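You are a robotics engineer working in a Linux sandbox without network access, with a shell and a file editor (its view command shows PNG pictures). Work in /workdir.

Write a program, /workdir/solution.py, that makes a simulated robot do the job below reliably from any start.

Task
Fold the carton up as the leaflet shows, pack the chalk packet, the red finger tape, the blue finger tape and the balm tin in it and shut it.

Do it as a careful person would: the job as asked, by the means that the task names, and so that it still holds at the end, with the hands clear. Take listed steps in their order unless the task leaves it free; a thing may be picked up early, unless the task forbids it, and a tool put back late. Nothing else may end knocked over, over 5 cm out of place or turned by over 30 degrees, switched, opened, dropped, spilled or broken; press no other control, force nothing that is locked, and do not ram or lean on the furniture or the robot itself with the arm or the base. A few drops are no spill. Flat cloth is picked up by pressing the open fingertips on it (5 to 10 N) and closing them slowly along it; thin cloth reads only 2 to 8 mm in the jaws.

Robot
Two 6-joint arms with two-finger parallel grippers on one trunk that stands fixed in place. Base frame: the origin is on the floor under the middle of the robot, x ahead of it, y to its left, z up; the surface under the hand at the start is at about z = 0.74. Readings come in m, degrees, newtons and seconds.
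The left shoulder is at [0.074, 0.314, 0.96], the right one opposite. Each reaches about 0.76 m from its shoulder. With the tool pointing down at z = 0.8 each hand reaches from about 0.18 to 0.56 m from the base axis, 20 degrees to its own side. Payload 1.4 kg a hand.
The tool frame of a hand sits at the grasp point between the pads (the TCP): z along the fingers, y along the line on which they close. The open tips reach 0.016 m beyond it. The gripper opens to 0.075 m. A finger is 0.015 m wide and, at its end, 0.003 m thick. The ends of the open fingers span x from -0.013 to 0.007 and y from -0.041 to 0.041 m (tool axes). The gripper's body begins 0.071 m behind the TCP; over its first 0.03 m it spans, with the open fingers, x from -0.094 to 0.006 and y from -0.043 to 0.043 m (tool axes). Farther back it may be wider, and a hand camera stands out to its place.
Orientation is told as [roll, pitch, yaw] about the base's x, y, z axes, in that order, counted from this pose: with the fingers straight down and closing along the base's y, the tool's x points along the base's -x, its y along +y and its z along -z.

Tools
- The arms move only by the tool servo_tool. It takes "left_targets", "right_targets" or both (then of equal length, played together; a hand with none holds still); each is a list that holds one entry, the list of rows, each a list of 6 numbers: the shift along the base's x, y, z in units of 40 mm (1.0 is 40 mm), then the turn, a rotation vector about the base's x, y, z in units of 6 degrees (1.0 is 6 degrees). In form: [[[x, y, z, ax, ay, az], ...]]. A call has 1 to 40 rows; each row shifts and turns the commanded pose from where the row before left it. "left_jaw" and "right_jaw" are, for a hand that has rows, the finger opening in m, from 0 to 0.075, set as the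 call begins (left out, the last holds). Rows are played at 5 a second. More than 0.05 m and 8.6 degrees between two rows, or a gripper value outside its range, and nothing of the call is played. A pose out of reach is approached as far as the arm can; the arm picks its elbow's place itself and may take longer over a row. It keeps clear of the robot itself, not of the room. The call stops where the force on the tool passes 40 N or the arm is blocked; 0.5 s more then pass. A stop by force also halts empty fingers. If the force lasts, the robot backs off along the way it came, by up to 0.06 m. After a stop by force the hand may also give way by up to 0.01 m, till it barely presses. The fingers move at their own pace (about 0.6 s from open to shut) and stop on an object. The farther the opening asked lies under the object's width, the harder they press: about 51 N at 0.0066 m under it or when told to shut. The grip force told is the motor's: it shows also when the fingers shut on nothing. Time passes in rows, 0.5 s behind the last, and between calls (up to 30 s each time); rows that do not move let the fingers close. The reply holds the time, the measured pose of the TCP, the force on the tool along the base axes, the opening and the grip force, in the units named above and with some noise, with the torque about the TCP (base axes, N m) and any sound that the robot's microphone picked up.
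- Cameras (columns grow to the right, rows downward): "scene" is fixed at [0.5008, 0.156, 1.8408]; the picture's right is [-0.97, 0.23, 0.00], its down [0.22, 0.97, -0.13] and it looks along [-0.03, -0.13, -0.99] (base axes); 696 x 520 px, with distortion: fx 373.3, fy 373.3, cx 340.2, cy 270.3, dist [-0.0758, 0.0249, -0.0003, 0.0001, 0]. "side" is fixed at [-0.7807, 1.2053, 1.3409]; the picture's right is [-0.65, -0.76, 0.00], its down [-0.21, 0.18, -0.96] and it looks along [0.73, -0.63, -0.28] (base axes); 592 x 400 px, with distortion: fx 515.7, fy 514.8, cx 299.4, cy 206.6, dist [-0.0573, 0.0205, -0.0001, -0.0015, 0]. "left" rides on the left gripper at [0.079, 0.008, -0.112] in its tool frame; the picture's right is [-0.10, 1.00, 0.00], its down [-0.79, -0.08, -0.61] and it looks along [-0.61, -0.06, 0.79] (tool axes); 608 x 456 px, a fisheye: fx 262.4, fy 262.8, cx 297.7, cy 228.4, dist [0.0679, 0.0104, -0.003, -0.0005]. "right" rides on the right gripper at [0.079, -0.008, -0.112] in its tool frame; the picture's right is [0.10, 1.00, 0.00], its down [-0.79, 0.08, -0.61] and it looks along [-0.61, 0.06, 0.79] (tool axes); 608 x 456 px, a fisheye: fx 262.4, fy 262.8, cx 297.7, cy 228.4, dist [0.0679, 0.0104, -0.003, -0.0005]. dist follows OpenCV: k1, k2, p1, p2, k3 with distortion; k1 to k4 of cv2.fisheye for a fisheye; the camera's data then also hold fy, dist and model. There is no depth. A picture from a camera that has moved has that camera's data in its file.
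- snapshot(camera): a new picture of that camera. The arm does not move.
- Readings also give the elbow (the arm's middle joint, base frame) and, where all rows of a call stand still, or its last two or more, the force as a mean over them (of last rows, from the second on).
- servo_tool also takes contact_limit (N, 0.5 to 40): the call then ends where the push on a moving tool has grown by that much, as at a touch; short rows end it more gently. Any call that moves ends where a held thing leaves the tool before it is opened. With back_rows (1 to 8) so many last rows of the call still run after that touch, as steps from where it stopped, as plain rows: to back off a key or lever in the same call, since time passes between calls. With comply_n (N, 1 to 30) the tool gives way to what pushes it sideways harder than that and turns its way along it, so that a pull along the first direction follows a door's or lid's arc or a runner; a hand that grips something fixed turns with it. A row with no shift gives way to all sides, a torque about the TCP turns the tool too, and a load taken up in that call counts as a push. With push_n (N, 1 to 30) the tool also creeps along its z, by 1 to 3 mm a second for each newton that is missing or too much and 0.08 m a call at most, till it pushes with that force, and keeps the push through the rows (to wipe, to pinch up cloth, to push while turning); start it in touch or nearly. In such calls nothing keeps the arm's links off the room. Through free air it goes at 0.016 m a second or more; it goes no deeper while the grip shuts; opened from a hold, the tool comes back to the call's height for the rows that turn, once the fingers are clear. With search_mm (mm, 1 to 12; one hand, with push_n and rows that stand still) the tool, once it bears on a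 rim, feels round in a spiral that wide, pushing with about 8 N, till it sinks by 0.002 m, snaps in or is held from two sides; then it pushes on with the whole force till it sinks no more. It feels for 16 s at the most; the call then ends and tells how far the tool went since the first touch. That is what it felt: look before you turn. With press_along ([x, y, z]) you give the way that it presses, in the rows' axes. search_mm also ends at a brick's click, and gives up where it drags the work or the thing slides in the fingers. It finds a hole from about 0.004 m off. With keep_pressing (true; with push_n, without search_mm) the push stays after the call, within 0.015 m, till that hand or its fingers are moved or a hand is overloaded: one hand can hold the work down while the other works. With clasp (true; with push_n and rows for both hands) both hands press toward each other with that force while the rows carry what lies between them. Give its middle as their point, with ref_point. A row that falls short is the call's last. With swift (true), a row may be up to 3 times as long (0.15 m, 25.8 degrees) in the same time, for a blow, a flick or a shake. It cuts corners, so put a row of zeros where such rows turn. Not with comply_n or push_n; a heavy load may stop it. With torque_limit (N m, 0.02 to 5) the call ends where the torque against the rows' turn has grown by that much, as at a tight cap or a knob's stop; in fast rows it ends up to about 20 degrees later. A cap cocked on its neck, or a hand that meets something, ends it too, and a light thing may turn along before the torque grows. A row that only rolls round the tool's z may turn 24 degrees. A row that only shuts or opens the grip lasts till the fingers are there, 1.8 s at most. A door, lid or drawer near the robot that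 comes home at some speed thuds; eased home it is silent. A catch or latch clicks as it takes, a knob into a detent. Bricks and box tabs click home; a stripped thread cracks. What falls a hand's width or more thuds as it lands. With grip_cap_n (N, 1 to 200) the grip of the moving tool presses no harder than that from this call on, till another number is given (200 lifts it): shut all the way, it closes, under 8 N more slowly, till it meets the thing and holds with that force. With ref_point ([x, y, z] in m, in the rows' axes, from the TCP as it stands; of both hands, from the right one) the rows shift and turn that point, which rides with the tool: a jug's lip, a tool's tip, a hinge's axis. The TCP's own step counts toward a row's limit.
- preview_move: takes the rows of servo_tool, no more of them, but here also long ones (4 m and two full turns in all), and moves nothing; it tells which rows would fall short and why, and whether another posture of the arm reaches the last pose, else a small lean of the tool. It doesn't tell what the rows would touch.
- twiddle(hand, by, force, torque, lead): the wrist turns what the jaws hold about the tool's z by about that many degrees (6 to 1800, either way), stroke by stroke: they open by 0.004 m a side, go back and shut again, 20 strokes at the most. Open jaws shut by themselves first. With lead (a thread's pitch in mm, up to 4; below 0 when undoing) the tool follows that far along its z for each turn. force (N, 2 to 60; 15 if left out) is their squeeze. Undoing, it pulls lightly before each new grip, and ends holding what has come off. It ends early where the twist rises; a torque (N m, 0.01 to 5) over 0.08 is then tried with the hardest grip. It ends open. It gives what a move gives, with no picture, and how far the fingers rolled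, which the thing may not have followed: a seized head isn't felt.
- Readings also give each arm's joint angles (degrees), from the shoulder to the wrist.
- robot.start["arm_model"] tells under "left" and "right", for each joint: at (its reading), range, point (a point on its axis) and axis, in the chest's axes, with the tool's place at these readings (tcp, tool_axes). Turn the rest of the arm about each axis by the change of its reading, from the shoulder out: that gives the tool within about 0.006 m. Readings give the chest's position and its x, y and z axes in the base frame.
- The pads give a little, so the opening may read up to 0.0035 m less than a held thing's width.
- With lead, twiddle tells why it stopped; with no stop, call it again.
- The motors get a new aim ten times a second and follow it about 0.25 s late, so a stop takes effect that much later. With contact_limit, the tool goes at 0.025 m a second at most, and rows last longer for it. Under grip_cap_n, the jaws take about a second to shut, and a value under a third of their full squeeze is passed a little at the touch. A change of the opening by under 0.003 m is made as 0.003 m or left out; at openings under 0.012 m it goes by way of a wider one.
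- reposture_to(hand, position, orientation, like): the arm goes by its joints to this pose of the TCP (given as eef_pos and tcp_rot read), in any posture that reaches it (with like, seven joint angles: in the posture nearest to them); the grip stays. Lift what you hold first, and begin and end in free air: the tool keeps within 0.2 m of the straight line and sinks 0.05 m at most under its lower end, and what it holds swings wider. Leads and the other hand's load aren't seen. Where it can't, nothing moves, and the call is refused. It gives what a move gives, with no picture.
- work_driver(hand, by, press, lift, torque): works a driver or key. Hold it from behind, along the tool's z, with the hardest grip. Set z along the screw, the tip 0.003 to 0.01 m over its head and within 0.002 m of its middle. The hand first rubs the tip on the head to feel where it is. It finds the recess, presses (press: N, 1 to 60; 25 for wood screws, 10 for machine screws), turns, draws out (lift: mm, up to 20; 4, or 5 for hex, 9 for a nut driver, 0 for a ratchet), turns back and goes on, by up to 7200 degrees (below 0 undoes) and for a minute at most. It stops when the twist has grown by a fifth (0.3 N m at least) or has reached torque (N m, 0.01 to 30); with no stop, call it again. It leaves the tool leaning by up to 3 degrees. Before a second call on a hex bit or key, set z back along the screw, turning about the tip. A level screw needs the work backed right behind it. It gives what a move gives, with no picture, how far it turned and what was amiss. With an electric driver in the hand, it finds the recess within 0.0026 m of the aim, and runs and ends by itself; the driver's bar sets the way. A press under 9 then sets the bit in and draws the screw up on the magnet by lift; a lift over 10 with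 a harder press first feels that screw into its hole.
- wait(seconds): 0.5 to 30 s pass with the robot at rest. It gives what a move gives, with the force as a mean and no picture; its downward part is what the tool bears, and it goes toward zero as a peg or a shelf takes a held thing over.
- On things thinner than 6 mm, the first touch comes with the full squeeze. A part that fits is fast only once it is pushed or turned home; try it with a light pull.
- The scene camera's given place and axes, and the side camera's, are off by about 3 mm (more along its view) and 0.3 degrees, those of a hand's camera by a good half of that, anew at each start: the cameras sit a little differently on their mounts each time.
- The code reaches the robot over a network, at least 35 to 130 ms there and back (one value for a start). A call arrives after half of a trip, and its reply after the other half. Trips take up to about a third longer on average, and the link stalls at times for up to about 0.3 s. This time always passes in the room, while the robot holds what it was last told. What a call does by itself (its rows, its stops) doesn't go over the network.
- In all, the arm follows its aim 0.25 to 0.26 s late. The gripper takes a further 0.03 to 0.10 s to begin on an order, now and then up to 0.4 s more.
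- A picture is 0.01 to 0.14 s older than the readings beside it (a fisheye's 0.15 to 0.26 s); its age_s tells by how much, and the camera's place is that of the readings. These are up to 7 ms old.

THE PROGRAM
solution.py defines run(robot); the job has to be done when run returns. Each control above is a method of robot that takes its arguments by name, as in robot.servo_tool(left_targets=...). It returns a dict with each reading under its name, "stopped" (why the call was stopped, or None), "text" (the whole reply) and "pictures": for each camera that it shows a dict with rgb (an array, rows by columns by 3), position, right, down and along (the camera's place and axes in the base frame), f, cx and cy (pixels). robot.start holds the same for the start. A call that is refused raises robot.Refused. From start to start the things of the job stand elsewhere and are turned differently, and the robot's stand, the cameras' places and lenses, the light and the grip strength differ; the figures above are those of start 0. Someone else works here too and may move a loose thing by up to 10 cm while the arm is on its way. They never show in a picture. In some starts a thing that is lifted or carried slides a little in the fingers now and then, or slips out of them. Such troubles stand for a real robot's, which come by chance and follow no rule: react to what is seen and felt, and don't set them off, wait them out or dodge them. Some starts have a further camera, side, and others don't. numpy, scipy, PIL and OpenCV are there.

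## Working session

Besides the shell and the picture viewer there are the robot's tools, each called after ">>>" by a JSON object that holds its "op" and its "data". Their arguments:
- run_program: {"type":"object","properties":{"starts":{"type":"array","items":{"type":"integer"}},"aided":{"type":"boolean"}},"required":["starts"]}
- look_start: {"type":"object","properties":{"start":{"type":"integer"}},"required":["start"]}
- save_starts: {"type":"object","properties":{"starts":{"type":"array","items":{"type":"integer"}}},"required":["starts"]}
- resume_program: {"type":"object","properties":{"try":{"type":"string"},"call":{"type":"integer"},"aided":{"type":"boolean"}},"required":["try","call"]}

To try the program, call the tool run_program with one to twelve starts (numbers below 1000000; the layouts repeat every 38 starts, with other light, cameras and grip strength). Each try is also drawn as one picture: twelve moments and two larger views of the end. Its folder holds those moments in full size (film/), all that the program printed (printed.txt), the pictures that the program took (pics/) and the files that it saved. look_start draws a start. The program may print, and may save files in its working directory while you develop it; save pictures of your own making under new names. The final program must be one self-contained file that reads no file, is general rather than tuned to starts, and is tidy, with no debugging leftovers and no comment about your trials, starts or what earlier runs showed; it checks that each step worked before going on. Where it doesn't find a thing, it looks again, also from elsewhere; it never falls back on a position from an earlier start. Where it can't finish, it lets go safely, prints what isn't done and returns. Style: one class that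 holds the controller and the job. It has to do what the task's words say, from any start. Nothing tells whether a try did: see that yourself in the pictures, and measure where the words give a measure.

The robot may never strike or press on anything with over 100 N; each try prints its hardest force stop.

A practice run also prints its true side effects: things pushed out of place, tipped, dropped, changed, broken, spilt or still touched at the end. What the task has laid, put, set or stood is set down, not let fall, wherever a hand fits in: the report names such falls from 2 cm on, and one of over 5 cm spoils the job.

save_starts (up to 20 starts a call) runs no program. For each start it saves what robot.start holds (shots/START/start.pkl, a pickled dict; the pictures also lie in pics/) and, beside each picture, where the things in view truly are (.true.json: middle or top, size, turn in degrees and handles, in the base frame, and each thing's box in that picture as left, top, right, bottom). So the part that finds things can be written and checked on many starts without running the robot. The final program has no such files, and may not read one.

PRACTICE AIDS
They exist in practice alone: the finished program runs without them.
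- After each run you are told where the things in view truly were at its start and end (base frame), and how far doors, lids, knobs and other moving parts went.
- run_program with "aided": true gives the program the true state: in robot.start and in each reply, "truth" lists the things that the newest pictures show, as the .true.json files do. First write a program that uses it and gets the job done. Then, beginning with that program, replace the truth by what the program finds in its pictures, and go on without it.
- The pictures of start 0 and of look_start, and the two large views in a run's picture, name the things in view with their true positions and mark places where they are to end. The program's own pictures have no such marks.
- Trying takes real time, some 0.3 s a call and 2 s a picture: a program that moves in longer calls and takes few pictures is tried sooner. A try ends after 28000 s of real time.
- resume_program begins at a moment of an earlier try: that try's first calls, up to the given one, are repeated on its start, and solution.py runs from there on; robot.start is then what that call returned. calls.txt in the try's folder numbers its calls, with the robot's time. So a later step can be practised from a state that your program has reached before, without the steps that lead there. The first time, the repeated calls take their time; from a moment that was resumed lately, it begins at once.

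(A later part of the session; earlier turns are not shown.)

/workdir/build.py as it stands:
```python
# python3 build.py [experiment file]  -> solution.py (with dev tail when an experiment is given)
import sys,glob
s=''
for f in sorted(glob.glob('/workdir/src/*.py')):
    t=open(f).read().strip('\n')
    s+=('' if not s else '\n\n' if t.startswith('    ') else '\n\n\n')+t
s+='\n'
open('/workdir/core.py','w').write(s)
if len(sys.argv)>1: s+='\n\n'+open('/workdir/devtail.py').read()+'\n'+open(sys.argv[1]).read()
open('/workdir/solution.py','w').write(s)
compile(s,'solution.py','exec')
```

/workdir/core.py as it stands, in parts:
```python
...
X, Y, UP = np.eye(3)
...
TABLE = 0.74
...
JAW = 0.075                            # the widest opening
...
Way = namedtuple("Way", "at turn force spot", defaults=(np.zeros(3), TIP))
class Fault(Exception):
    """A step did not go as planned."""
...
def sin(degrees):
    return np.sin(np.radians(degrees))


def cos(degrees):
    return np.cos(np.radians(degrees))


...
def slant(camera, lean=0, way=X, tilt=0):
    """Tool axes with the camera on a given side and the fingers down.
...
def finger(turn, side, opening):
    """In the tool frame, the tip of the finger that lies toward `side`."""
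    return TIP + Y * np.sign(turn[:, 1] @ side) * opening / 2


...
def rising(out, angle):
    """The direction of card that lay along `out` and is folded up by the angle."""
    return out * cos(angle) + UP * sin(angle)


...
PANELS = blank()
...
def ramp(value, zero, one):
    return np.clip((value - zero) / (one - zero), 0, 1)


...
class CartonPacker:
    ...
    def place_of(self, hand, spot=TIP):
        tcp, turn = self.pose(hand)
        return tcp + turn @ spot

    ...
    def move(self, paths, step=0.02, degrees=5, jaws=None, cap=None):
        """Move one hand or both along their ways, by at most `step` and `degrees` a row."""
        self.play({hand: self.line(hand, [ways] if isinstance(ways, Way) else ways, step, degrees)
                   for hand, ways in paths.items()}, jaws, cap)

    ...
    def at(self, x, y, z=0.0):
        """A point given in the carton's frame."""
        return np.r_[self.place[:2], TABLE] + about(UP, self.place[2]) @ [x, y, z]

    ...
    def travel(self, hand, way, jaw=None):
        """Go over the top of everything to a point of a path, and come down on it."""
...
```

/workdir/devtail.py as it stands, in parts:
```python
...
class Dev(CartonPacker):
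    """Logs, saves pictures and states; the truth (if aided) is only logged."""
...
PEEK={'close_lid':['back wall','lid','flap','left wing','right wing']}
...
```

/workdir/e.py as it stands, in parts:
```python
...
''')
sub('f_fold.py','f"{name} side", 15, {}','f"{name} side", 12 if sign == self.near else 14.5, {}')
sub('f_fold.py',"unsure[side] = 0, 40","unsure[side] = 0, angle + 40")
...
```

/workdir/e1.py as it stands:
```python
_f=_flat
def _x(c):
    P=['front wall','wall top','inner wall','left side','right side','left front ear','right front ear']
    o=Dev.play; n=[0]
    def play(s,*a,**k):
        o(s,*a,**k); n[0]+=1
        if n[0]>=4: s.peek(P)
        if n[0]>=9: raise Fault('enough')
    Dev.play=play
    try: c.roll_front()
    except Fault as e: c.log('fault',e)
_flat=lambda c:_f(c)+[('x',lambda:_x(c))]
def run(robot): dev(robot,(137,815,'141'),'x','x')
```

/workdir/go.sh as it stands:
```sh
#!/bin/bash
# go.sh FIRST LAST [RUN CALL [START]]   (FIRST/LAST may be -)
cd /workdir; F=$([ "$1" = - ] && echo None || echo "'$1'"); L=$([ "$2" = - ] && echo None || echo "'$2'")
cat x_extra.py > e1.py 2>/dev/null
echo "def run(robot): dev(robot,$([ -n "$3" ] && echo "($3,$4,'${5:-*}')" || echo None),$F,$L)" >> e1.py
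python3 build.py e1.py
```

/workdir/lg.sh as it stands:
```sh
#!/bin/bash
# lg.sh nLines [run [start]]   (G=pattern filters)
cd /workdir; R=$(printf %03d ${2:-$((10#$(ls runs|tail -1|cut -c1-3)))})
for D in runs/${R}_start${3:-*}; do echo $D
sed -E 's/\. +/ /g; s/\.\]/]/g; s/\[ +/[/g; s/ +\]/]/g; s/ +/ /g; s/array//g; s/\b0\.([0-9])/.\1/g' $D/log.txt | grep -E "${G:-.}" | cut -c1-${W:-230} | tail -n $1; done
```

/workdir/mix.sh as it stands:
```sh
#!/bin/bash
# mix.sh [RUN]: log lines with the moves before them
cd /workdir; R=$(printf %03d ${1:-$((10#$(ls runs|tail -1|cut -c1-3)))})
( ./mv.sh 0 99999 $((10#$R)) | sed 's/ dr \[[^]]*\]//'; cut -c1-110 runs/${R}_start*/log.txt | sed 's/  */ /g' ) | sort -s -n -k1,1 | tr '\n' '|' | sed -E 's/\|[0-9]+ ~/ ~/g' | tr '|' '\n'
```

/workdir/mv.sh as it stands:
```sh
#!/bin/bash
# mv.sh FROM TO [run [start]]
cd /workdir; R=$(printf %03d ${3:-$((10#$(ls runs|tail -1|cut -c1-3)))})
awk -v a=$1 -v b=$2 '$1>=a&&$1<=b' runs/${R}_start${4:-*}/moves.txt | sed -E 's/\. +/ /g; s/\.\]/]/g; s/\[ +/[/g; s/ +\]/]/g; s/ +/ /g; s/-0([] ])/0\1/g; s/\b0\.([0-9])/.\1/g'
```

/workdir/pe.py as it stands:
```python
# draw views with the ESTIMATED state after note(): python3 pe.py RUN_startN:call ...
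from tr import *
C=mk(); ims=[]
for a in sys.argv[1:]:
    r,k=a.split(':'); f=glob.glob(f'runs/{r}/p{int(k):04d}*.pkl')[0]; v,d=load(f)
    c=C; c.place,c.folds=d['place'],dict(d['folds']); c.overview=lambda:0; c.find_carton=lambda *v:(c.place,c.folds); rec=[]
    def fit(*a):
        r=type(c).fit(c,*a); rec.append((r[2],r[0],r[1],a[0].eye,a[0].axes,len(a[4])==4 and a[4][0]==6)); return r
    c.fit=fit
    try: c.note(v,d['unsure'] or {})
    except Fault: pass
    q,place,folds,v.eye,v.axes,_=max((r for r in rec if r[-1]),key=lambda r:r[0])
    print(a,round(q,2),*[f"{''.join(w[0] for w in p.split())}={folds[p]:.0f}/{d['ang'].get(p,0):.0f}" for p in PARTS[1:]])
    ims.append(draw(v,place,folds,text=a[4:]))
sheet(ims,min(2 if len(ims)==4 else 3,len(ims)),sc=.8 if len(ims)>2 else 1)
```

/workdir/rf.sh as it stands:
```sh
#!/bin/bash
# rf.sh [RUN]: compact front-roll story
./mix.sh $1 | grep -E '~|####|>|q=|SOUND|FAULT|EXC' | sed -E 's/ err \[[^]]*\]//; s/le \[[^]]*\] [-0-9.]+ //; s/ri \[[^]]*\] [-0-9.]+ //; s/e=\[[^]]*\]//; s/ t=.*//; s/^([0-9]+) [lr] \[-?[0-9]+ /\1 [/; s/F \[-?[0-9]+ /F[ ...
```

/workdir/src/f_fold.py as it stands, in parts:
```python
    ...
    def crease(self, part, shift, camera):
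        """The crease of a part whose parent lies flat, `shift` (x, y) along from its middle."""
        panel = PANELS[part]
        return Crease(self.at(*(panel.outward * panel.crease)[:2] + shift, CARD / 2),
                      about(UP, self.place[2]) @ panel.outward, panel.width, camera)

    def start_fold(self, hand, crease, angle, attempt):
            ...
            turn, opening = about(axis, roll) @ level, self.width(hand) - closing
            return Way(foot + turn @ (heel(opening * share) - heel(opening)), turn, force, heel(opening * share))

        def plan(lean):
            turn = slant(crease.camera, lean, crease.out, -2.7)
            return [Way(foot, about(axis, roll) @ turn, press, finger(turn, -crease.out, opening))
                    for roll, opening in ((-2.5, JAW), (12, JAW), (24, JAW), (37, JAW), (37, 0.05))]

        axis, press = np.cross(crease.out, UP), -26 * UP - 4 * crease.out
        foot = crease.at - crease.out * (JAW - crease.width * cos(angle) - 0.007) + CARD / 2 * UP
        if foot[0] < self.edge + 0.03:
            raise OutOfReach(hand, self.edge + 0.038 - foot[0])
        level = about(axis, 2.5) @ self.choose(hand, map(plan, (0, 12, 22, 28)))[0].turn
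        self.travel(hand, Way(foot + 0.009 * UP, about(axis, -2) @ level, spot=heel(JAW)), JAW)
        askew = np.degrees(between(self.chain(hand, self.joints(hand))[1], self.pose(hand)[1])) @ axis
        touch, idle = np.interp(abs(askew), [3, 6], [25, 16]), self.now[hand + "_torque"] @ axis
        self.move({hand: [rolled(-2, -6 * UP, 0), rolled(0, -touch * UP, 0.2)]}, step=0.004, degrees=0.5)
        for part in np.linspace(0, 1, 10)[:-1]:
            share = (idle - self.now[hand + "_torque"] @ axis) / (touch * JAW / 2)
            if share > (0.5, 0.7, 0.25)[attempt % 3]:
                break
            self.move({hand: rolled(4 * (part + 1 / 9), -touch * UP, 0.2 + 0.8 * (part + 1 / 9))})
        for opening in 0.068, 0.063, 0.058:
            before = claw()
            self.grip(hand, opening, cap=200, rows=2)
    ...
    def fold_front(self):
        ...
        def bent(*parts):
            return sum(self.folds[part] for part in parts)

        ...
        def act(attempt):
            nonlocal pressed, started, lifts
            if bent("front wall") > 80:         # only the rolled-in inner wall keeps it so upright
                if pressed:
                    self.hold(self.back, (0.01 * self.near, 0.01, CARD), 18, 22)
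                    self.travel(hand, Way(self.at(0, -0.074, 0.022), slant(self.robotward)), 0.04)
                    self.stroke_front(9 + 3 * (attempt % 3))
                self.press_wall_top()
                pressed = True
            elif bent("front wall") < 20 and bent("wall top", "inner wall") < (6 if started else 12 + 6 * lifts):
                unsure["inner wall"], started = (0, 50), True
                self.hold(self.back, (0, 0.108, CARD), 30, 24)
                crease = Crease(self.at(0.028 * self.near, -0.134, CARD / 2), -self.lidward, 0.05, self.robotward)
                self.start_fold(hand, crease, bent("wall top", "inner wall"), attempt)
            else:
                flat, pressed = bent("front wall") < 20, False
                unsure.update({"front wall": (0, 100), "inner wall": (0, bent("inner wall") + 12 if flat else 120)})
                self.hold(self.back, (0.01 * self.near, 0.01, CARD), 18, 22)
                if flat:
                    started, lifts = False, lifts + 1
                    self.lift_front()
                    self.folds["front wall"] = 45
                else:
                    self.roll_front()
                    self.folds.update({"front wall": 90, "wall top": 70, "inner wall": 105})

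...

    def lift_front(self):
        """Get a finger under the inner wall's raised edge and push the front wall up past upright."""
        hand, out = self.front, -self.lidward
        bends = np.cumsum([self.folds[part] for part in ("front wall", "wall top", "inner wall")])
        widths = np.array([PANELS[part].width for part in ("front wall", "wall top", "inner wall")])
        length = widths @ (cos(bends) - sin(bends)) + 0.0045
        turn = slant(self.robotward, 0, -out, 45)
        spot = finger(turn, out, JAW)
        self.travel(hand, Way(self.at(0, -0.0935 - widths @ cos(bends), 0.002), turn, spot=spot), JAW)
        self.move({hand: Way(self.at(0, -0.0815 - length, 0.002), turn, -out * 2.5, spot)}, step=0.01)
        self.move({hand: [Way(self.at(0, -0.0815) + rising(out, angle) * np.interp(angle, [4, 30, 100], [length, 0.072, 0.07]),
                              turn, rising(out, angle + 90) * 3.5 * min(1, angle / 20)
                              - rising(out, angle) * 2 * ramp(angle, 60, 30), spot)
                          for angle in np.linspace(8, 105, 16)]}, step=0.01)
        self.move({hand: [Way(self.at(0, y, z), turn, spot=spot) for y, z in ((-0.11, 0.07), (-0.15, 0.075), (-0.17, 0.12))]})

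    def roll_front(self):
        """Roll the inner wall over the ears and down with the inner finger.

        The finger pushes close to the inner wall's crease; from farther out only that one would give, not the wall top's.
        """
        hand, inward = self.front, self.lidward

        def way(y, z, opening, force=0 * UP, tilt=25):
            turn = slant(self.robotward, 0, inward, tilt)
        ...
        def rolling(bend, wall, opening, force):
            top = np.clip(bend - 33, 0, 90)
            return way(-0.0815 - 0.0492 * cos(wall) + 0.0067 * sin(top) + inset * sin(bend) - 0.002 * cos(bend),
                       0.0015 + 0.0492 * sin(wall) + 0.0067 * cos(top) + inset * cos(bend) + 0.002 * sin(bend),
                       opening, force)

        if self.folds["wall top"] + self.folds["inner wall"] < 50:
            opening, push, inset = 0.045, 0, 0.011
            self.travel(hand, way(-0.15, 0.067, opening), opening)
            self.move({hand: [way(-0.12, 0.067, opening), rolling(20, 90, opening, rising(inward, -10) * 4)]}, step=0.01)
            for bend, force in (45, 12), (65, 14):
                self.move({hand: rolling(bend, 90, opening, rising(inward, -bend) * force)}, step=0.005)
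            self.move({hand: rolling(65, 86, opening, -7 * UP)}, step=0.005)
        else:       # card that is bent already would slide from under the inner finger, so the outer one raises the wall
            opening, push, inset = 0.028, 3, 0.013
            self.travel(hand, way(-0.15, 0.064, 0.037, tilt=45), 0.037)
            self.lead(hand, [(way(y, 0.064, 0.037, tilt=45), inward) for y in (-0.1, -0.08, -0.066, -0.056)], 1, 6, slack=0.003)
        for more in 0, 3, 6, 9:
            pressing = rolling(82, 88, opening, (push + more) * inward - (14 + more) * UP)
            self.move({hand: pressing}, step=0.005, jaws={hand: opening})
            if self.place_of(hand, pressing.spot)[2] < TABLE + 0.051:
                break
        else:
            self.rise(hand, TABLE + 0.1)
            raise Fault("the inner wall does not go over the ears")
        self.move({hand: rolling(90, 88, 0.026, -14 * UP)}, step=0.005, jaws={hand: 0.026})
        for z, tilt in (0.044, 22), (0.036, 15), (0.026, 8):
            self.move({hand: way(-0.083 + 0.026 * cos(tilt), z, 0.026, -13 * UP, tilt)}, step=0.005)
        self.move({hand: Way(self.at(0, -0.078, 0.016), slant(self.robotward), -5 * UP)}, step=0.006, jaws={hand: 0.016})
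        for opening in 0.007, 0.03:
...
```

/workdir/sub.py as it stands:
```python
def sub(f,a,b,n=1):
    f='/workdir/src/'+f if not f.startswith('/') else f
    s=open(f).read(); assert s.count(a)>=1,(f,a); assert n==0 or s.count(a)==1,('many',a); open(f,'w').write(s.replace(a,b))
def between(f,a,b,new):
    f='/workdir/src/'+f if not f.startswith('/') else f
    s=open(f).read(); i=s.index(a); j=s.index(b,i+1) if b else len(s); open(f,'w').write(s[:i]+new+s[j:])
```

```bash
cd /workdir && ./mv.sh 900 992 137 141 | grep ' l ' | cut -c1-100; python3 pe.py 137_start141:992 137_start141:1014 137_start141:1029 137_start141:1079; cat src/d_see.py | sed -n 1,130p
```

```text
906 l [-39 -79 82] err [-.7 1.2 2.7] dr [0 0 0] F [0 0 -1] w .0 g 43.5
908 l [-41 -79 62] err [.9 .5 2] dr [0 0 0] F [0 0 0] w .0 g 43.9
910 l [-39 -79 55] err [-1.1 .6 1.5] dr [0 0 0] F [0 0 -8] w .0 g 44.0
912 l [-41 -77 56] err [.6 -.6 2.8] dr [0 0 0] F [0 0 -18] w .0 g 43.8
914 l [-40 -78 54] err [0 .2 1.3] dr [0 0 0] F [-1 0 -27] w .0 g 43.3
916 l [-39 -79 79] err [-.8 1.5 -.8] dr [1 0 -1] F [0 0 -2] w .0 g 43.5
918 l [41 -82 79] err [-.9 3.8 -.8] dr [1 0 0] F [0 0 -1] w .0 g 44.0
920 l [39 -80 61] err [.6 2.4 1.2] dr [1 0 0] F [0 0 -2] w .0 g 43.5
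922 l [42 -81 55] err [-1.7 2.6 1.7] dr [1 0 0] F [0 0 -9] w .0 g 44.5
924 l [41 -79 56] err [-.6 1.5 2.5] dr [1 -1 0] F [0 0 -18] w .0 g 43.6
926 l [42 -80 53] err [-1.8 2.3 -.4] dr [1 0 0] F [-1 0 -27] w .0 g 43.7
929 l [40 -81 79] err [.2 2.9 -.1] dr [1 0 0] F [0 0 -1] w .0 g 44.1
931 l [2 -120 89] err [-1.5 0 -1] dr [0 0 0] F [0 0 0] w 74.9 g .0
942 l [-1 -74 83] err [1.1 -.4 1.3] dr [0 0 0] F [0 0 -1] w 40.2 g .2
944 l [1 -81 45] err [-.7 6.7 23] dr [2 -1 0] F [0 -2 -8] w 40.2 g 1.9
946 l [0 -88 41] err [.4 11 18.8] dr [2 0 0] F [0 -2 -8] w 40.2 g 1.1
947 l [1 -100 38] err [.3 23 16] dr [4 0 0] F [-1 -4 -6] w 16.0 g 10.1
951 l [-2 -95 9] err [2.2 17.2 -3.1] dr [4 -1 -1] F [-1 -2 -20] w .0 g 19.3
953 l [2 -97 6] err [-.8 19.2 -1.8] dr [4 0 -1] F [-1 -3 1] w .0 g 19.1
954 l [2 -83 6] err [-1.8 5.2 -1.6] dr [1 0 -1] F [0 -1 1] w 30.0 g .5
955 l [1 -70 8] err [-1.3 -8.1 -.4] dr [-2 0 -1] F [0 1 0] w 60.1 g .0
957 l [4 -75 94] err [-3.8 -3.1 -6.1] dr [-1 1 0] F [0 1 2] w 60.1 g .1
965 l [-37 -76 76] err [-3 -1.9 -5.4] dr [-1 1 1] F [0 0 2] w .0 g 39.5
967 l [-39 -75 59] err [-1.4 -3.4 -.6] dr [-1 0 0] F [0 1 2] w .0 g 39.5
969 l [-29 -77 31] err [-10.6 -.8 -21.7] dr [-1 3 0] F [0 0 0] w .0 g 39.3
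971 l [-12 -77 5] err [-27.8 .3 -48.1] dr [-1 6 0] F [0 0 0] w .0 g 39.0
973 l [-15 -76 4] err [-25.1 -.8 -48.8] dr [-1 6 0] F [-2 1 -10] w .0 g 39.8
975 l [-37 -74 77] err [-3.4 -3.9 -4.4] dr [-1 1 0] F [1 1 2] w .0 g 39.2
977 l [41 -74 78] err [-1.1 -3.5 -2.7] dr [-1 1 0] F [0 0 2] w .0 g 39.4
979 l [41 -73 58] err [-1.3 -4.5 -2.4] dr [-1 1 0] F [0 1 2] w .0 g 39.3
981 l [47 -77 42] err [-7.3 -1.1 -11.2] dr [-1 2 0] F [0 0 -2] w .0 g 39.4
983 l [46 -75 43] err [-5.9 -2.7 -10.3] dr [-1 1 0] F [0 0 -11] w .0 g 38.7
985 l [46 -75 43] err [-5.9 -2.7 -10.1] dr [-1 1 0] F [-1 1 -22] w .0 g 39.4
988 l [42 -75 79] err [-2.6 -3 -1.9] dr [-1 1 0] F [0 0 1] w .0 g 39.5
990 l [0 -119 89] err [.4 -.6 -1.5] dr [0 0 -1] F [0 0 1] w 74.9 g .0
137_start141:992 0.76 fw=0/0 wt=71/0 iw=60/0 bw=0/0 l=0/0 f=0/0 rs=99/0 rfe=88/0 rbe=77/0 rw=0/0 ls=88/0 lfe=88/0 lbe=90/0 lw=0/0
137_start141:1014 0.79 fw=8/0 wt=72/0 iw=25/0 bw=0/0 l=0/0 f=0/0 rs=98/0 rfe=90/0 rbe=78/0 rw=0/0 ls=82/0 lfe=93/0 lbe=90/0 lw=0/0
137_start141:1029 0.7 fw=21/0 wt=72/0 iw=39/0 bw=0/0 l=0/0 f=0/0 rs=98/0 rfe=90/0 rbe=78/0 rw=0/0 ls=79/0 lfe=92/0 lbe=90/0 lw=0/0
137_start141:1079 0.77 fw=9/0 wt=70/0 iw=32/0 bw=0/0 l=0/0 f=0/0 rs=97/0 rfe=90/0 rbe=78/0 rw=0/0 ls=78/0 lfe=91/0 lbe=90/0 lw=0/0
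    # ------------------------------------------------------------------ seeing

    def view(self, camera):
        """A new picture, with its colours taken against the table's and the camera's true place."""
        self.call("wait", seconds=0.5)
        view = develop(self.call("snapshot", camera=camera)["pictures"][camera])
        view.colour -= self.table_colour[camera]
        table = view.colour[(abs(view.colour) < [0.06, 0.06, 0.8]).all(2)]
        view.colour -= np.median(table, 0) if len(table) > 3000 else 0
        view.bare = self.edge + 0.012, self.foot - 0.005
        if camera in HANDS:
            self.arms[camera].droop += 0.12 * np.clip(self.load(camera) / STIFFNESS, -DEGREE, DEGREE)
            read_tcp, read_turn = self.chain(camera, self.joints(camera))[:2]
            tcp, turn = self.pose(camera)
            view.mount = read_turn.T @ (view.eye - read_tcp), read_turn.T @ view.axes
            view.eye, view.axes = tcp + turn @ (view.mount[0] + self.arms[camera].error[17:]), turn @ view.mount[1]
        return view

    def fit(self, view, place, folds, doubt, reaches, parts=PARTS):
        """Shift the camera, the carton and its folds till the rims of the parts lie on the picture's edges.

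        `doubt` tells how far each may be off: the camera's place and axes, the carton's place and
        heading, the folds that are neither flat nor locked. Returns the new place and folds, and the share of the rims that fit.
        """
        sigma = np.repeat(doubt * np.array([1, DEGREE, 1, DEGREE, DEGREE]), [3, 3, 2, 1, len(PARTS)])
        sigma[9:] *= [folds[part] != 0 and part not in self.locked for part in PARTS]
        moved = np.zeros(len(sigma))
        for reach in reaches:
            turns, shifts = panel_frames(place, folds)
            seen = seek_rims(view, turns, shifts, reach, parts)
            if seen is None:
                return place, folds, 0
            axes = np.einsum("pij,pj->pi", turns, [np.cross(panel.outward, UP) for panel in PANELS.values()])
            pivots = shifts + np.einsum("pij,pj->pi", turns, [
                panel.outward * panel.crease + UP * CARD / 2 for panel in PANELS.values()])
            swing = (np.cross(seen.points[:, None] - pivots, seen.across[:, None]) * axes).sum(2)
            jacobian = seen.scale[:, None] * sigma * np.c_[
                -seen.across, -np.cross(seen.points - view.eye, seen.across), seen.across[:, :2],
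                np.cross(seen.points - shifts[0], seen.across)[:, 2], swing * CARRIES[seen.owner]]
            step, trust = np.zeros(len(sigma)), seen.found * seen.weight
            for spread in reach / 2, reach / 3, reach / 5, reach / 5:
                weight = trust / (1 + ((seen.offset - jacobian @ step) / spread) ** 2) ** 2 / 2
                covariance = np.linalg.inv(jacobian.T @ (jacobian * weight[:, None]) + np.eye(len(sigma)))
                step = covariance @ (jacobian.T @ (weight * seen.offset) - moved)
            agree = trust @ (abs(seen.offset - jacobian @ step) < 1.2)
            moved, step = moved + step, step * sigma
            view.eye, view.axes = view.eye + step[:3], spin(step[3:6]) @ view.axes
            view.doubt = (covariance * np.outer(sigma, sigma))[:6, :6]
            place = place + step[6:9] / [1, 1, DEGREE]
            folds = {part: folds[part] + change / DEGREE for part, change in zip(PARTS, step[9:])}
        return place, folds, agree / max(110, seen.weight @ np.maximum(seen.clear, seen.found))

    def find_folds(self, view, place, folds, spans, parts):
        """The folds, within their spans, at which the parts' rims agree best with the picture."""
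        def score(trial):
            seen = seek_rims(view, *panel_frames(place, trial), coarse, parts)
            change = 0.02 * sum(abs(trial[part] - folds[part]) for part in spans)
            if seen is None:
                return -change
            weight = seen.weight * ramp(taken.query(seen.pixels)[0], 2, 6)      # another part's edge tells nothing
            return weight @ (seen.found * (1 - (seen.offset / (coarse + 1)) ** 2) - 0.4) - change

        others = seek_rims(view, *panel_frames(place, folds), 2, [part for part in PARTS if part not in parts])
        taken, coarse = KDTree(others.pixels if others else np.zeros((1, 2))), 2.0 * len(spans)
        grid = product(*(np.arange(low, high + 1, coarse) for low, high in spans.values()))
        return max(({**folds, **dict(zip(spans, angles))} for angles in grid), key=score)

    def note(self, view, unsure):
        """Take the carton's place and folds from a hand's view; `unsure` gives spans for folds that have changed."""
        def carried(roots):
            return [part for part in PARTS if any(hangs_on(part, root) for root in roots)]

        def sought(place, folds):
            view.eye, view.axes = camera
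            place, folds, _ = self.fit(view, place, folds, [0.001, 0.2, 0.015, 4, 2], (16, 10, 6, 3), sure)
            for number, spans in enumerate(searches):
                later = carried([part for others in searches[number + 1:] for part in others])
                folds = self.find_folds(view, place, folds, spans, [part for part in carried(spans) if part not in later])
            view.eye, view.axes = camera
            place, folds, share = self.fit(view, place, folds, [0.001, 0.2, 0.005, 1, 4], (6, 4, 3, 2))
            return share - 0.08 * (np.linalg.norm((place - self.place)[:2]) > 0.04), place, folds, view.eye, view.axes

        # Two folds in a row are sought together; otherwise each by itself, from the base outward.
        searches = [unsure] if len(unsure) == 2 else [{part: span} for part, span in unsure.items()]
        sure = [part for part in PARTS if part not in carried(unsure)]
        guesses = [self.folds] + [{**self.folds, **{part: np.interp(share, [0, 1], span) for part, span in unsure.items()}}
                                  for share in (0.25, 0.45, 0.65) if unsure]
        camera, headings = (view.eye, view.axes), self.place[2] + np.arange(-36, 37, 3)
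        best = sought(self.place, self.folds)
        for guess in guesses:
            if best[0] < FAIR_FIT + 0.14:
                view.eye, view.axes = camera
                place = match(view, card_solids(guess), "table", self.place, 0.14, headings, 0.004)[1]
                best = max(best, sought(place, guess), key=lambda entry: entry[0])
        self.misses = self.misses + 1 if best[0] < FAIR_FIT else 0
        if self.misses:
            self.place, self.folds = self.find_carton(self.overview(), guesses, headings)
            raise Fault("the carton does not look as expected")
        _, self.place, self.folds, view.eye, view.axes = best

    def overview(self):
        """Two views of the scene camera; the arms hide different parts of the table in them."""
        views = []
        for aside in 0.13, HOME[1]:
            for hand in HANDS:
                self.rise(hand, TABLE + 0.19)
            self.move({hand: Way(np.r_[HOME[0], aside * side, TABLE + 0.19], DOWN) for hand, side in HANDS.items()},
                      step=0.03, degrees=7)
            views.append(self.view("scene"))
        return views

    def find_carton(self, views, guesses, headings):
        """The carton's place in the scene camera's views, and the best of the guesses of its folds."""
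        found = [(*match(view, card_solids(folds), "table", TABLE_MIDDLE, (0.25, 0.35), headings, 0.008), view, folds)
                 for view in views for folds in guesses]
        score, place, view, folds = max(found, key=lambda entry: entry[0])
        if score < 0.5:
            raise Fault("the carton is not to be seen")
        return self.fit(view, place, folds, [0, 0, 0.02, 5, 5], (6, 3, 2))[0], folds

    def find_item(self, view, name, centre, span, cell):
        """The item's place, if the view shows it within the span of the centre."""
        item = ITEMS[name]
        score, place = match(view, item.solids, "ground", centre, span,
                             [0] if item.round else np.arange(0, 360, 10), cell, item.height)
        if score > 0.6:
            return match(view, item.solids, "ground", place, 3 * cell,
                         place[2] + ([0] if item.round else np.arange(-8, 9, 2)), cell / 2, item.height)
        return 0, None
```

View /workdir/m1.png

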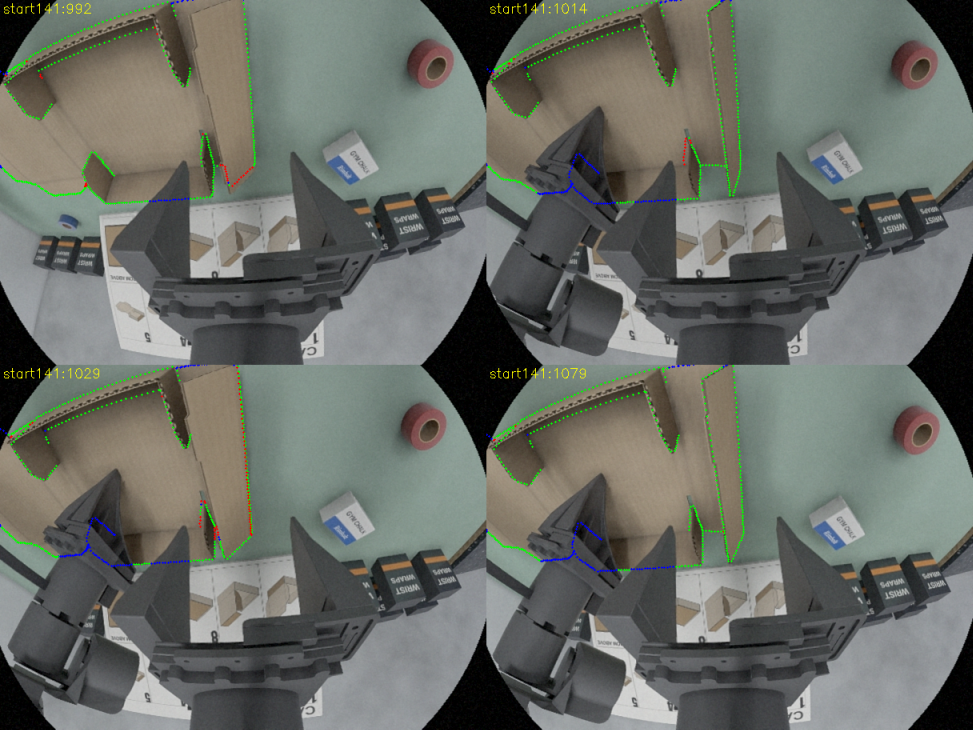

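```bash
cd /workdir && python3 - <<'E'
import cv2,glob,numpy as np
a=[cv2.imread(glob.glob(f)[0])[0:330,0:400] for f in ('runs/137_start141/p0900*.png','runs/137_start141/p0933*.png','runs/138_start141/p0877*.png')]
cv2.imwrite('m1.png',np.hstack(a))
E
```

```text
(no output)
```

View /workdir/m1.png

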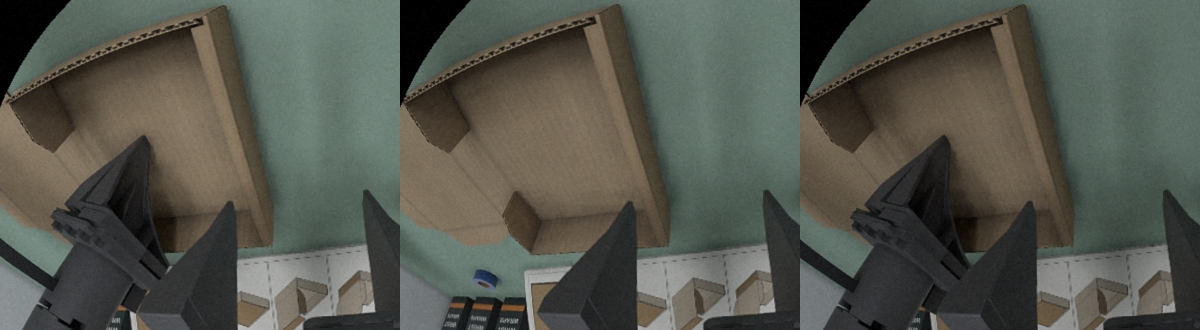

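```bash
cd /workdir && python3 - <<'E'
from sub import *
sub('f_fold.py','''            self.move({hand: rolling(65, 86, opening, -7 * UP)}, step=0.005)
''','')
sub('f_fold.py','''        for more in 0, 3, 6, 9:
            pressing = rolling(82, 88, opening, (push + more) * inward - (14 + more) * UP)
''','''        for more in 0, 3, 6, 9:
            if more or not push:                # ease off, so that ears which the wall has pushed inward spring back
                self.move({hand: rolling(65, 86 - more / 3, opening, -7 * UP)}, step=0.005)
            pressing = rolling(82, 88, opening, (push + more / 2) * inward - (14 + more) * UP)
''')
between('f_fold.py','    def lift_front(self):','    def roll_front(self):','''    def lift_front(self):
        """Get a finger under the raised card and push the front wall up past upright."""
        hand, out = self.front, -self.lidward
        bends = np.cumsum([self.folds[part] for part in ("front wall", "wall top", "inner wall")])
        widths = np.array([PANELS[part].width for part in ("front wall", "wall top", "inner wall")])
        length = np.cumsum(widths * (cos(bends) - sin(bends))).max() + 0.0045
        radius = 0.071 if bends[2] - bends[0] < 50 else 0.036
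        turn = slant(self.robotward, 0, -out, 45)
        spot = finger(turn, out, JAW)
        self.travel(hand, Way(self.at(0, -0.0935 - np.cumsum(widths * cos(bends)).max(), 0.002), turn, spot=spot), JAW)
        self.move({hand: Way(self.at(0, -0.0815 - length, 0.002), turn, -out * 2.5, spot)}, step=0.01)
        self.move({hand: [Way(self.at(0, -0.0815) + rising(out, angle) * np.interp(angle, [4, 30], [length, radius]),
                              turn, rising(out, angle + 90) * 0.25 / radius * min(1, angle / 20)
                              - rising(out, angle) * 2 * ramp(angle, 60, 30), spot)
                          for angle in np.linspace(8, 105, 16)]}, step=0.01)
        self.move({hand: [Way(self.at(0, y, z), turn, spot=spot) for y, z in ((-0.11, radius), (-0.15, 0.075), (-0.17, 0.12))]})

''')
sub('f_fold.py','''                flat, pressed = bent("front wall") < 20, False
''','''                flat, pressed = bent("front wall") < (20 if bent("wall top", "inner wall") < 50 else 35), False
''')
sub('f_fold.py','''                    self.travel(hand, Way(self.at(0, -0.074, 0.022), slant(self.robotward)), 0.04)
''','''                    self.travel(hand, Way(self.at(0, -0.074, 0.022), slant(self.robotward)), 0.04)
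                    if self.place_of(hand)[2] > TABLE + 0.032:
                        raise Fault("the inner wall has sprung out")
''')
E
cat > x_extra.py <<'E'
PEEK.update(roll_front=['front wall','wall top','inner wall','left side','right side','left front ear','right front ear'],lift_front=['front wall','wall top','inner wall'],stroke_front=['front wall','wall top','inner wall'])
_p=Dev.persist
def _pp(s,failure,look,done,act,tries=4): return _p(s,failure,look,done,act,6 if 'tabs' in failure else tries)
Dev.persist=_pp
E
./go.sh front front 137 1029 141
```

```text
(no output)
```

>>> {"op": "resume_program", "data": {"try": "runs/137_start141", "call": 1029, "aided": true}}

```text
start 141: the program ran to its end; ended at 1240 s after 129 calls; force stops 0; side effects: none; picture: runs/142_start141/film.png
truly, at the start (base frame, m): carton middle [0.346, 0.053, 0.741], turned 156.0 degrees; chalk packet middle [0.518, 0.311, 0.752], turned 40.0 degrees; carton inside top [0.345, 0.052, 0.743], turned 156.0 degrees; finger tape middle [0.381, 0.372, 0.75], turned 81.0 degrees; finger tape middle [0.633, -0.27, 0.75], turned -166.0 degrees; balm tin middle [0.413, -0.428, 0.75], turned 42.0 degrees; carton right side middle [0.235, 0.102, 0.741], turned to 0.0 degrees (shut 90.0, open 0.0); carton front wall middle [0.389, 0.151, 0.741], turned to -0.0 degrees (shut 90.0, open 0.0); carton right front ear middle [0.278, 0.2, 0.741], turned to -0.0 degrees (shut 90.0, open 0.0); carton wall top middle [0.4, 0.176, 0.741], turned to -0.0 degrees (shut 90.0, open 0.0); carton inner wall middle [0.411, 0.201, 0.741], turned to -0.0 degrees (shut 90.0, open 0.0); carton back wall middle [0.303, -0.044, 0.741], turned to -0.0 degrees (shut 90.0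, open 0.0); carton right back ear middle [0.192, 0.005, 0.741], turned to 0.0 degrees (shut 90.0, open 0.0); carton left side middle [0.456, 0.004, 0.741], turned to 0.0 degrees (shut 90.0, open 0.0); carton left front ear middle [0.5, 0.103, 0.741], turned to -0.0 degrees (shut 90.0, open 0.0); carton left back ear middle [0.414, -0.092, 0.741], turned to 0.0 degrees (shut 90.0, open 0.0)
truly, at the end (base frame, m): carton middle [0.412, 0.05, 0.742], turned 178.0 degrees; chalk packet middle [0.518, 0.311, 0.752], turned 40.0 degrees; carton inside top [0.412, 0.049, 0.743], turned 178.0 degrees; finger tape middle [0.381, 0.372, 0.75], turned 81.0 degrees; finger tape middle [0.633, -0.27, 0.75], turned -166.0 degrees; balm tin middle [0.413, -0.428, 0.75], turned 42.0 degrees; carton wall top middle [0.415, 0.129, 0.791], turned to 89.1 degrees (shut 90.0, open 0.0); carton front wall middle [0.415, 0.132, 0.766], turned to 89.4 degrees (shut 90.0, open 0.0); carton inner wall middle [0.415, 0.125, 0.767], turned to 90.0 degrees (shut 90.0, open 0.0); carton right front ear middle [0.349, 0.132, 0.765], turned to 89.6 degrees (shut 90.0, open 0.0); carton right side middle [0.316, 0.055, 0.766], turned to 91.5 degrees (shut 90.0, open 0.0); carton left side middle [0.509, 0.046, 0.766], turned to 89.2 degrees (shut 90.0, open 0.0); carton lid flap middle [0.399, -0.253, 0.742], turned to 0.0 degrees (shut 90.0, open 0.0); carton left back ear middle [0.478, -0.031, 0.766], turned to 89.1 degrees (shut 90.0, open 0.0); carton right back ear middle [0.34, -0.027, 0.765], turned to 85.0 degrees (shut 90.0, open 0.0); carton right lid wing middle [0.292, -0.155, 0.742], turned to 0.1 degrees (shut 90.0, open 0.0)
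truly, parts that move: carton right side turns from 90 (shut) to 0 (open) degrees: 0 at the start, 0 to 92 on the way, 91.5 at the end; carton front wall turns from 90 (shut) to 0 (open) degrees: -0 at the start, -0 to 91.2 on the way, 89.4 at the end; carton right front ear turns from 90 (shut) to 0 (open) degrees: -0 at the start, -0 to 102.6 on the way, 89.6 at the end; carton wall top turns from 90 (shut) to 0 (open) degrees: -0 at the start, -0 to 97.7 on the way, 89.1 at the end; carton inner wall turns from 90 (shut) to 0 (open) degrees: -0 at the start, -0 to 110.7 on the way, 90 at the end; carton back wall turns from 90 (shut) to 0 (open) degrees: -0 at the start, -0 to -0 on the way, -0 at the end; carton right back ear turns from 90 (shut) to 0 (open) degrees: 0 at the start, 0 to 85.1 on the way, 85 at the end; carton left side turns from 90 (shut) to 0 (open) degrees: 0 at the start, 0 to 90.1 on the way, 89.2 at the end
```

```bash
cd /workdir && ./rf.sh 142 | head -80
```

```text
1029 #### fold_front
1034 q=0.66  71/53 40/57 rbe=79/85 ls=78/73
1034 > lift_front
1040 [-106 4] F[-1 0] w 74.9 g .1 ~ 25 53 57 
1043 [-82 37] F[-11 -7] w 74.9 g 1.3 ~ 91 45 51 
1046 [-169 120] F[0 0] w 74.9 g .0 ~ 47 45 51 
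1052 q=0.60  43/47 67/45 32/51 rs=97/92 rbe=79/85
1052 #### roll_front
1060 [-99 64] F[-1 -1] w 36.7 g .0 ~ 47 45 51 ls=84 rs=92 lfe=88 rfe=88 
1063 [-80 63] F[-1 -1] w 36.7 g .1 ~ 57 49 54 ls=84 rs=92 lfe=88 rfe=89 
1066 [-69 64] F[-3 -2] w 37.1 g .8 ~ 72 49 54 ls=84 rs=92 lfe=88 rfe=89 
1069 [-67 65] F[-3 -1] w 37.1 g .7 ~ 74 49 54 ls=84 rs=92 lfe=88 rfe=89 
1072 [-60 66] F[-4 -2] w 37.1 g .2 ~ 87 49 54 ls=84 rs=92 lfe=89 rfe=90 
1075 [-59 66] F[-4 -2] w 37.1 g .4 ~ 90 49 54 ls=84 rs=92 lfe=93 rfe=90 
1078 [-63 39] F[1 -6] w 28.1 g 1.2 ~ 88 60 84 ls=86 rs=92 lfe=89 rfe=90 
1081 [-65 35] F[3 -5] w 25.7 g 2.5 ~ 88 64 90 ls=87 rs=92 lfe=89 rfe=90 
1084 [-65 19] F[2 -5] w 25.4 g 1.8 ~ 89 75 91 ls=88 rs=92 lfe=90 rfe=90 
1087 [-66 9] F[2 -4] w 25.4 g 1.6 ~ 89 77 92 ls=88 rs=92 lfe=90 rfe=90 
1090 [-65 4] F[1 -5] w 25.4 g .4 ~ 89 77 92 ls=88 rs=92 lfe=90 rfe=90 
1095 [-80 6] F[0 -1] w 16.0 g .0 ~ 90 70 109 ls=88 rs=92 lfe=90 rfe=90 
1097 [-80 5] F[0 -1] w 8.6 g 26.9 ~ 90 70 110 ls=88 rs=92 lfe=90 rfe=90 
1099 [-80 5] F[0 -1] w 29.6 g .0 ~ 90 70 109 ls=88 rs=92 lfe=90 rfe=90 
1102 [-80 21] F[0 0] w 29.6 g .0 ~ 90 70 109 ls=88 rs=92 lfe=90 rfe=90 
1104 [-80 22] F[-1 0] w 9.0 g 19.7 ~ 90 70 110 ls=88 rs=92 lfe=90 rfe=90 
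1107 SOUND heard: click, click ~ 90 80 101 ls=89 rs=92 lfe=90 rfe=90 
1110 [-81 20] F[-1 -4] w 9.0 g 20.3 ~ 90 80 101 ls=89 rs=92 lfe=90 rfe=90 
1112 [-81 6] F[0 1] w 30.0 g .1 ~ 90 79 100 ls=89 rs=92 lfe=90 rfe=90 
1114 [-81 5] F[0 2] w 60.1 g .0 ~ 90 79 100 ls=89 rs=92 lfe=90 rfe=90 
1123 q=0.66  88/79 92/100 rs=97/92 rbe=79/85 ls=81/89
1123 > press_wall_top
1157 q=0.73  rs=97/92 rbe=78/85
1157 #### end
```

```bash
cd /workdir; G='.' W=170 ./lg.sh 200 137 151 | sed -n '/crease_wing/,$p' | head -50
```

```text
1035 #### crease_wing -1 t=1093 real=1069
1040 ri [.417 .056] 178.6 q=.81
1042 > start_fold right .0 .0
1066 ri [.418 .054] 178.2 q=.76 lw=23
1073 > swing right 22.919 168.0 14.0
1113 ri [.419 .054] 178.2 q=.69 lw=96
1113 #### crease_wing 1 t=1165 real=1139
1118 ri [.418 .056] 178.4 q=.81
1122 > start_fold right .0 .0
1122 !! FAULT OutOfReach('the work is too near for the right hand') [('act', 1478), ('f', 1970), ('start_fold', 1170)] 
1126 #### bring t=1182 real=1151
1131 le [.416 .051] 177.9 q=.63
1158 le [.459 .056] 178.9 q=.64
1163 ri [.462 .058] 178.9 q=.80 rw=4
1165 > start_fold right 4.238 1.0
1172 !! STOP stopped in row 12 (right hand): the arm was blocked (hand on something outside); the commanded pose is now the measured one
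1172 !! FAULT Stopped('stopped in row 12 (right hand): the arm was blocked (hand on something outside); the commanded pose is now the measured one') [('act_or_slide', 109
1183 ri [.46 .061] 179.3 q=.82 rw=5
1183 > start_fold right 5.086 2.0
1190 !! STOP stopped in row 12 (right hand): the arm was blocked (hand on something outside); the commanded pose is now the measured one
1190 !! FAULT Stopped('stopped in row 12 (right hand): the arm was blocked (hand on something outside); the commanded pose is now the measured one') [('act_or_slide', 109
1201 ri [.459 .061] 179.2 q=.80 rw=5
1201 > start_fold right 5.339 3.0
1208 !! STOP stopped in row 12 (right hand): the arm was blocked (hand on something outside); the commanded pose is now the measured one
1208 !! FAULT Stopped('stopped in row 12 (right hand): the arm was blocked (hand on something outside); the commanded pose is now the measured one') [('act_or_slide', 109
1219 ri [.46 .061] 179.3 q=.81 rw=5
1219 > start_fold right 5.088 4.0
1226 !! STOP stopped in row 12 (right hand): the arm was blocked (hand on something outside); the commanded pose is now the measured one
1226 !! FAULT Stopped('stopped in row 12 (right hand): the arm was blocked (hand on something outside); the commanded pose is now the measured one') [('act_or_slide', 109
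1237 ri [.459 .061] 179.3 q=.80 rw=6
1237 > start_fold right 5.995 5.0
1244 !! STOP stopped in row 12 (right hand): the arm was blocked (hand on something outside); the commanded pose is now the measured one
1244 !! FAULT Stopped('stopped in row 12 (right hand): the arm was blocked (hand on something outside); the commanded pose is now the measured one') [('act_or_slide', 109
1255 ri [.459 .061] 179.3 q=.80 rw=5
1255 > start_fold right 5.428 6.0
1262 !! STOP stopped in row 12 (right hand): the arm was blocked (hand on something outside); the commanded pose is now the measured one
1262 !! FAULT Stopped('stopped in row 12 (right hand): the arm was blocked (hand on something outside); the commanded pose is now the measured one') [('act_or_slide', 109
1273 ri [.459 .061] 179.3 q=.80 rw=5
1273 > start_fold right 5.151 7.0
1280 !! STOP stopped in row 12 (right hand): the arm was blocked (hand on something outside); the commanded pose is now the measured one
1280 !! FAULT Stopped('stopped in row 12 (right hand): the arm was blocked (hand on something outside); the commanded pose is now the measured one') [('act_or_slide', 109
1291 ri [.459 .061] 179.3 q=.81 rw=6
1291 > start_fold right 5.685 8.0
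1298 !! STOP stopped in row 12 (right hand): the arm was blocked (hand on something outside); the commanded pose is now the measured one
1298 !! FAULT Stopped('stopped in row 12 (right hand): the arm was blocked (hand on something outside); the commanded pose is now the measured one') [('act_or_slide', 109
1309 ri [.46 .061] 179.3 q=.81 rw=5
1309 > start_fold right 4.929 9.0
1316 !! STOP stopped in row 12 (right hand): the arm was blocked (hand on something outside); the commanded pose is now the measured one
1316 !! FAULT Stopped('stopped in row 12 (right hand): the arm was blocked (hand on something outside); the commanded pose is now the measured one') [('act_or_slide', 109
1327 ri [.46 .061] 179.3 q=.80 rw=5
```

```bash
cd /workdir && ./mv.sh 1163 1176 137 151 | cut -c1-120; cat rd.py; python3 rd.py 137_start151 1165 1173 right; python3 rd.py 137_start151 1042 1056 right; awk '$1>=1165&&$1<=1172' runs/137_start151/joints.txt; G='calibrated|survey|foot' ./lg.sh 10 137 151; grep -A25 '^1172 ' runs/137_start151/texts.txt | cut -c1-250 | head -30
```

```text
1165 l [178 -278 140] err [-.7 0 .2] dr [0 0 0] F [0 0 0] w 74.9 g .0
1168 r [66 224 56] err [-1.4 -3.9 -.3] dr [0 1 0] F [1 0 -2] w 74.9 g .1
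1170 r [65 221 12] err [-.8 -1.4 -.3] dr [0 0 0] F [0 0 0] w 74.9 g .0
1175 r [110 226 128] err [-1.4 -.7 -2.7] dr [0 1 0] F [0 0 1] w 74.9 g .1
# python3 rd.py RUN_startN FROM TO HAND : readings
import re,sys
T=re.split(r'\n(?=\d+ [a-z_]+ )',open(f'runs/{sys.argv[1]}/texts.txt').read()); h=sys.argv[4]
for t in T:
    k=int(t.split()[0])
    if 'eef_pos' not in t or not int(sys.argv[2])<=k<=int(sys.argv[3]): continue
    g=lambda n:re.search(h+'_'+n+r': (.*)',t)[1].replace(', ',' ').replace('0.','.').replace(' .0 ',' ')
    print(k,t.split()[1][:5],re.search(r'time: (\S+)',t)[1],g('eef_pos'),g('joint angles'),'F',g('wrist_force'),g('torque'),g('width'),'STOP' if 'stopped' in t else '')
1165 servo 1226.0 [.3986 -.2222 .8438] [8.6 24.5 105.7 49.5 66.6 -77.5] F [2.4 .7 -.2] [-.06 -.01] .0749 
1168 servo 1227.9 [.3482 -.1724 .8062] [2.1 17.8 125.7 27.4 69.7 -64.4] F [2.6 1.5 -2.0] [-.04 .06 .02] .0749 
1170 servo 1230.0 [.3485 -.1708 .7618] [2.7 25.2 128.5 16.8 7.2 -63.9] F [.9 -.9 1.9] [.03 .05 .04] .0749 
1172 servo 1233.5 [.3437 -.175 .7558] [2.4 27.4 126.7 19.7 7.4 -64.3] F [-3.2 .1 7.7] [-.03 -.44 -.01] .0749 STOP
1173 repos 1234.3 [.344 -.1747 .7562] [2.4 27.3 126.7 19.7 7.4 -64.3] F [-1.5 .5 6.5] [-.02 -.37 -.02] .0749 
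1042 servo 1100.9 [.4594 -.2257 .8455] [6.8 36.1 87.1 56.8 66.6 -79.2] F [-4.2 .2] [-.06 -.02 -.02] .0749 
1045 servo 1102.8 [.5162 -.1744 .8121] [15.2 61.6 48.8 73.3 75.4 -71.7] F [-6.0 -1.7 .1] [.05 -.03 .0] .0749 
1047 servo 1104.8 [.5142 -.1746 .7671] [15.3 64.4 53.9 65.7 75.5 -71.3] F [.4 -.1 1.4] [.05 .07 .02] .0749 
1049 servo 1107.8 [.51 -.1779 .7553] [15.9 62.4 6.4 59.9 77.8 -71.1] F [-2.8 -.1 22.7] [-.07 -.86 .02] .0745 
1051 servo 1108.7 [.5094 -.1777 .7549] [15.9 62.1 61.2 59.3 77.9 -71.0] F [.0 .5 23.5] [-.06 -.47 .05] .0745 
1053 servo 1109.5 [.5079 -.1781 .7541] [16.0 61.6 62.3 58.6 77.9 -71.0] F [4.8 .9 23.0] [-.02 .78 .1] .0745 
1054 servo 1110.7 [.506 -.1777 .7544] [16.0 61.4 62.7 58.6 77.7 -7.8] F [3.0 1.3 22.7] [-.04 .54 .04] .0679 
1055 servo 1111.8 [.5086 -.178 .7555] [15.9 61.4 62.5 58.3 77.8 -7.8] F [3.4 1.2 22.9] [-.03 .6 .08] .0644 
1165 l 0 -0.12 0.15 -0.11 -0.03 -0.17 0.1 -1.0 -1.0 1.0 1.0 1.0 1.0 -9.0 6.0 118.0 57.0 89.0 -11.0 -3.83 -1.46 0.92 1.27 1.01 2.57
1168 r 0 0.65 0.12 -0.09 -0.64 0.42 0.64 1.0 -1.0 1.0 -1.0 1.0 1.0 21.0 18.0 126.0 27.0 70.0 -64.0 4.37 -1.49 5.91 -7.45 1.45 4.8
1170 r 0 0.11 -0.0 0.03 -0.34 -0.06 0.14 1.0 1.0 1.0 -1.0 1.0 0.8 21.0 25.0 129.0 16.0 70.0 -64.0 0.0 1.98 0.53 -2.55 0.0 -0.01
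runs/137_start151
8 survey [.515 .049 148.137] off [0 0] edge .350 wall -.600 {'chal': ([.72, .28, 348]), 'red ': ([.61, .3 , 0]), 'blue': ([.66, -.42, 0]), 'balm': ([.42, -.35, 0])}
8 foot .750 bench [.42 .055 180] [.39 .055 180]
128 calibrated left True [.1 .4 .5 -1.3 .9 2.1] [-1.2 -1.6 -5.6 -.6 1.9 0]
252 calibrated right True [.5 -.4 -.4 -2.4 1.4 -1.6] [2.8 -.5 -1 -1.6 1 -1.2]
1172 servo_tool time: 1233.5
left_eef_pos: [0.2887, 0.3408, 0.897]
left_tcp_rot: [-1.0, 1.2, -1.9]
left_wrist_force: [-0.1, 0.2, 0.4]
left_torque: [-0.01, -0.01, 0.01]
left_width: 0.0749
left_gripper_force: 0.1
left_joint angles: [-8.7, 5.3, 0.0, 118.5, 57.6, 89.2, -10.6]
left_elbow: [0.1041, 0.307, 1.2229]
right_eef_pos: [0.3437, -0.175, 0.7558]
right_tcp_rot: [2.9, -20.3, 85.2]
right_wrist_force: [-3.2, 0.1, 7.7]
right_torque: [-0.03, -0.44, -0.01]
right_width: 0.0749
right_gripper_force: 0.0
right_joint angles: [20.4, 27.4, 0.0, 126.7, 19.7, 70.4, -64.3]
right_elbow: [0.193, -0.2511, 1.194]
right joints allow a turn about the tool's z of: [190.0, -50.0]
chest position: [0.0, -0.0001, 0.9601]
chest axes: [[1.0, 0.0, 0.0002], [0.0, 1.0, -0.0001], [-0.0002, 0.0001, 1.0]]
stops so far: 2
stopped in row 12 (right hand): the arm was blocked (hand on something outside); the commanded pose is now the measured one
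1173 reposture_to time: 1234.3
left_eef_pos: [0.2889, 0.3404, 0.8968]
left_tcp_rot: [-1.0, 1.2, -2.0]
left_wrist_force: [-0.7, 0.5, 0.4]
```

```bash
cd /workdir && python3 - <<'E'
from sub import *
sub('f_fold.py','''        axis, press = np.cross(crease.out, UP), -26 * UP - 4 * crease.out
''','''        axis, press = np.cross(crease.out, UP), -(26, 26, 22)[attempt % 3] * UP - 4 * crease.out
''')
sub('f_fold.py','''        touch, idle = np.interp(abs(askew), [3, 6], [25, 16]), self.now[hand + "_torque"] @ axis
''','''        overhangs = (foot + crease.out * JAW)[0] < self.edge     # then the heel bears it all, which twists the wrist
        touch = np.interp(abs(askew) + 3 * overhangs, [3, 6], [25, 16]) * (1, 0.9, 0.75)[attempt % 3]
        idle = self.now[hand + "_torque"] @ axis
''')
E
echo > x_extra.py; ./go.sh w2 shut 137 1113 151
```

```text
(no output)
```

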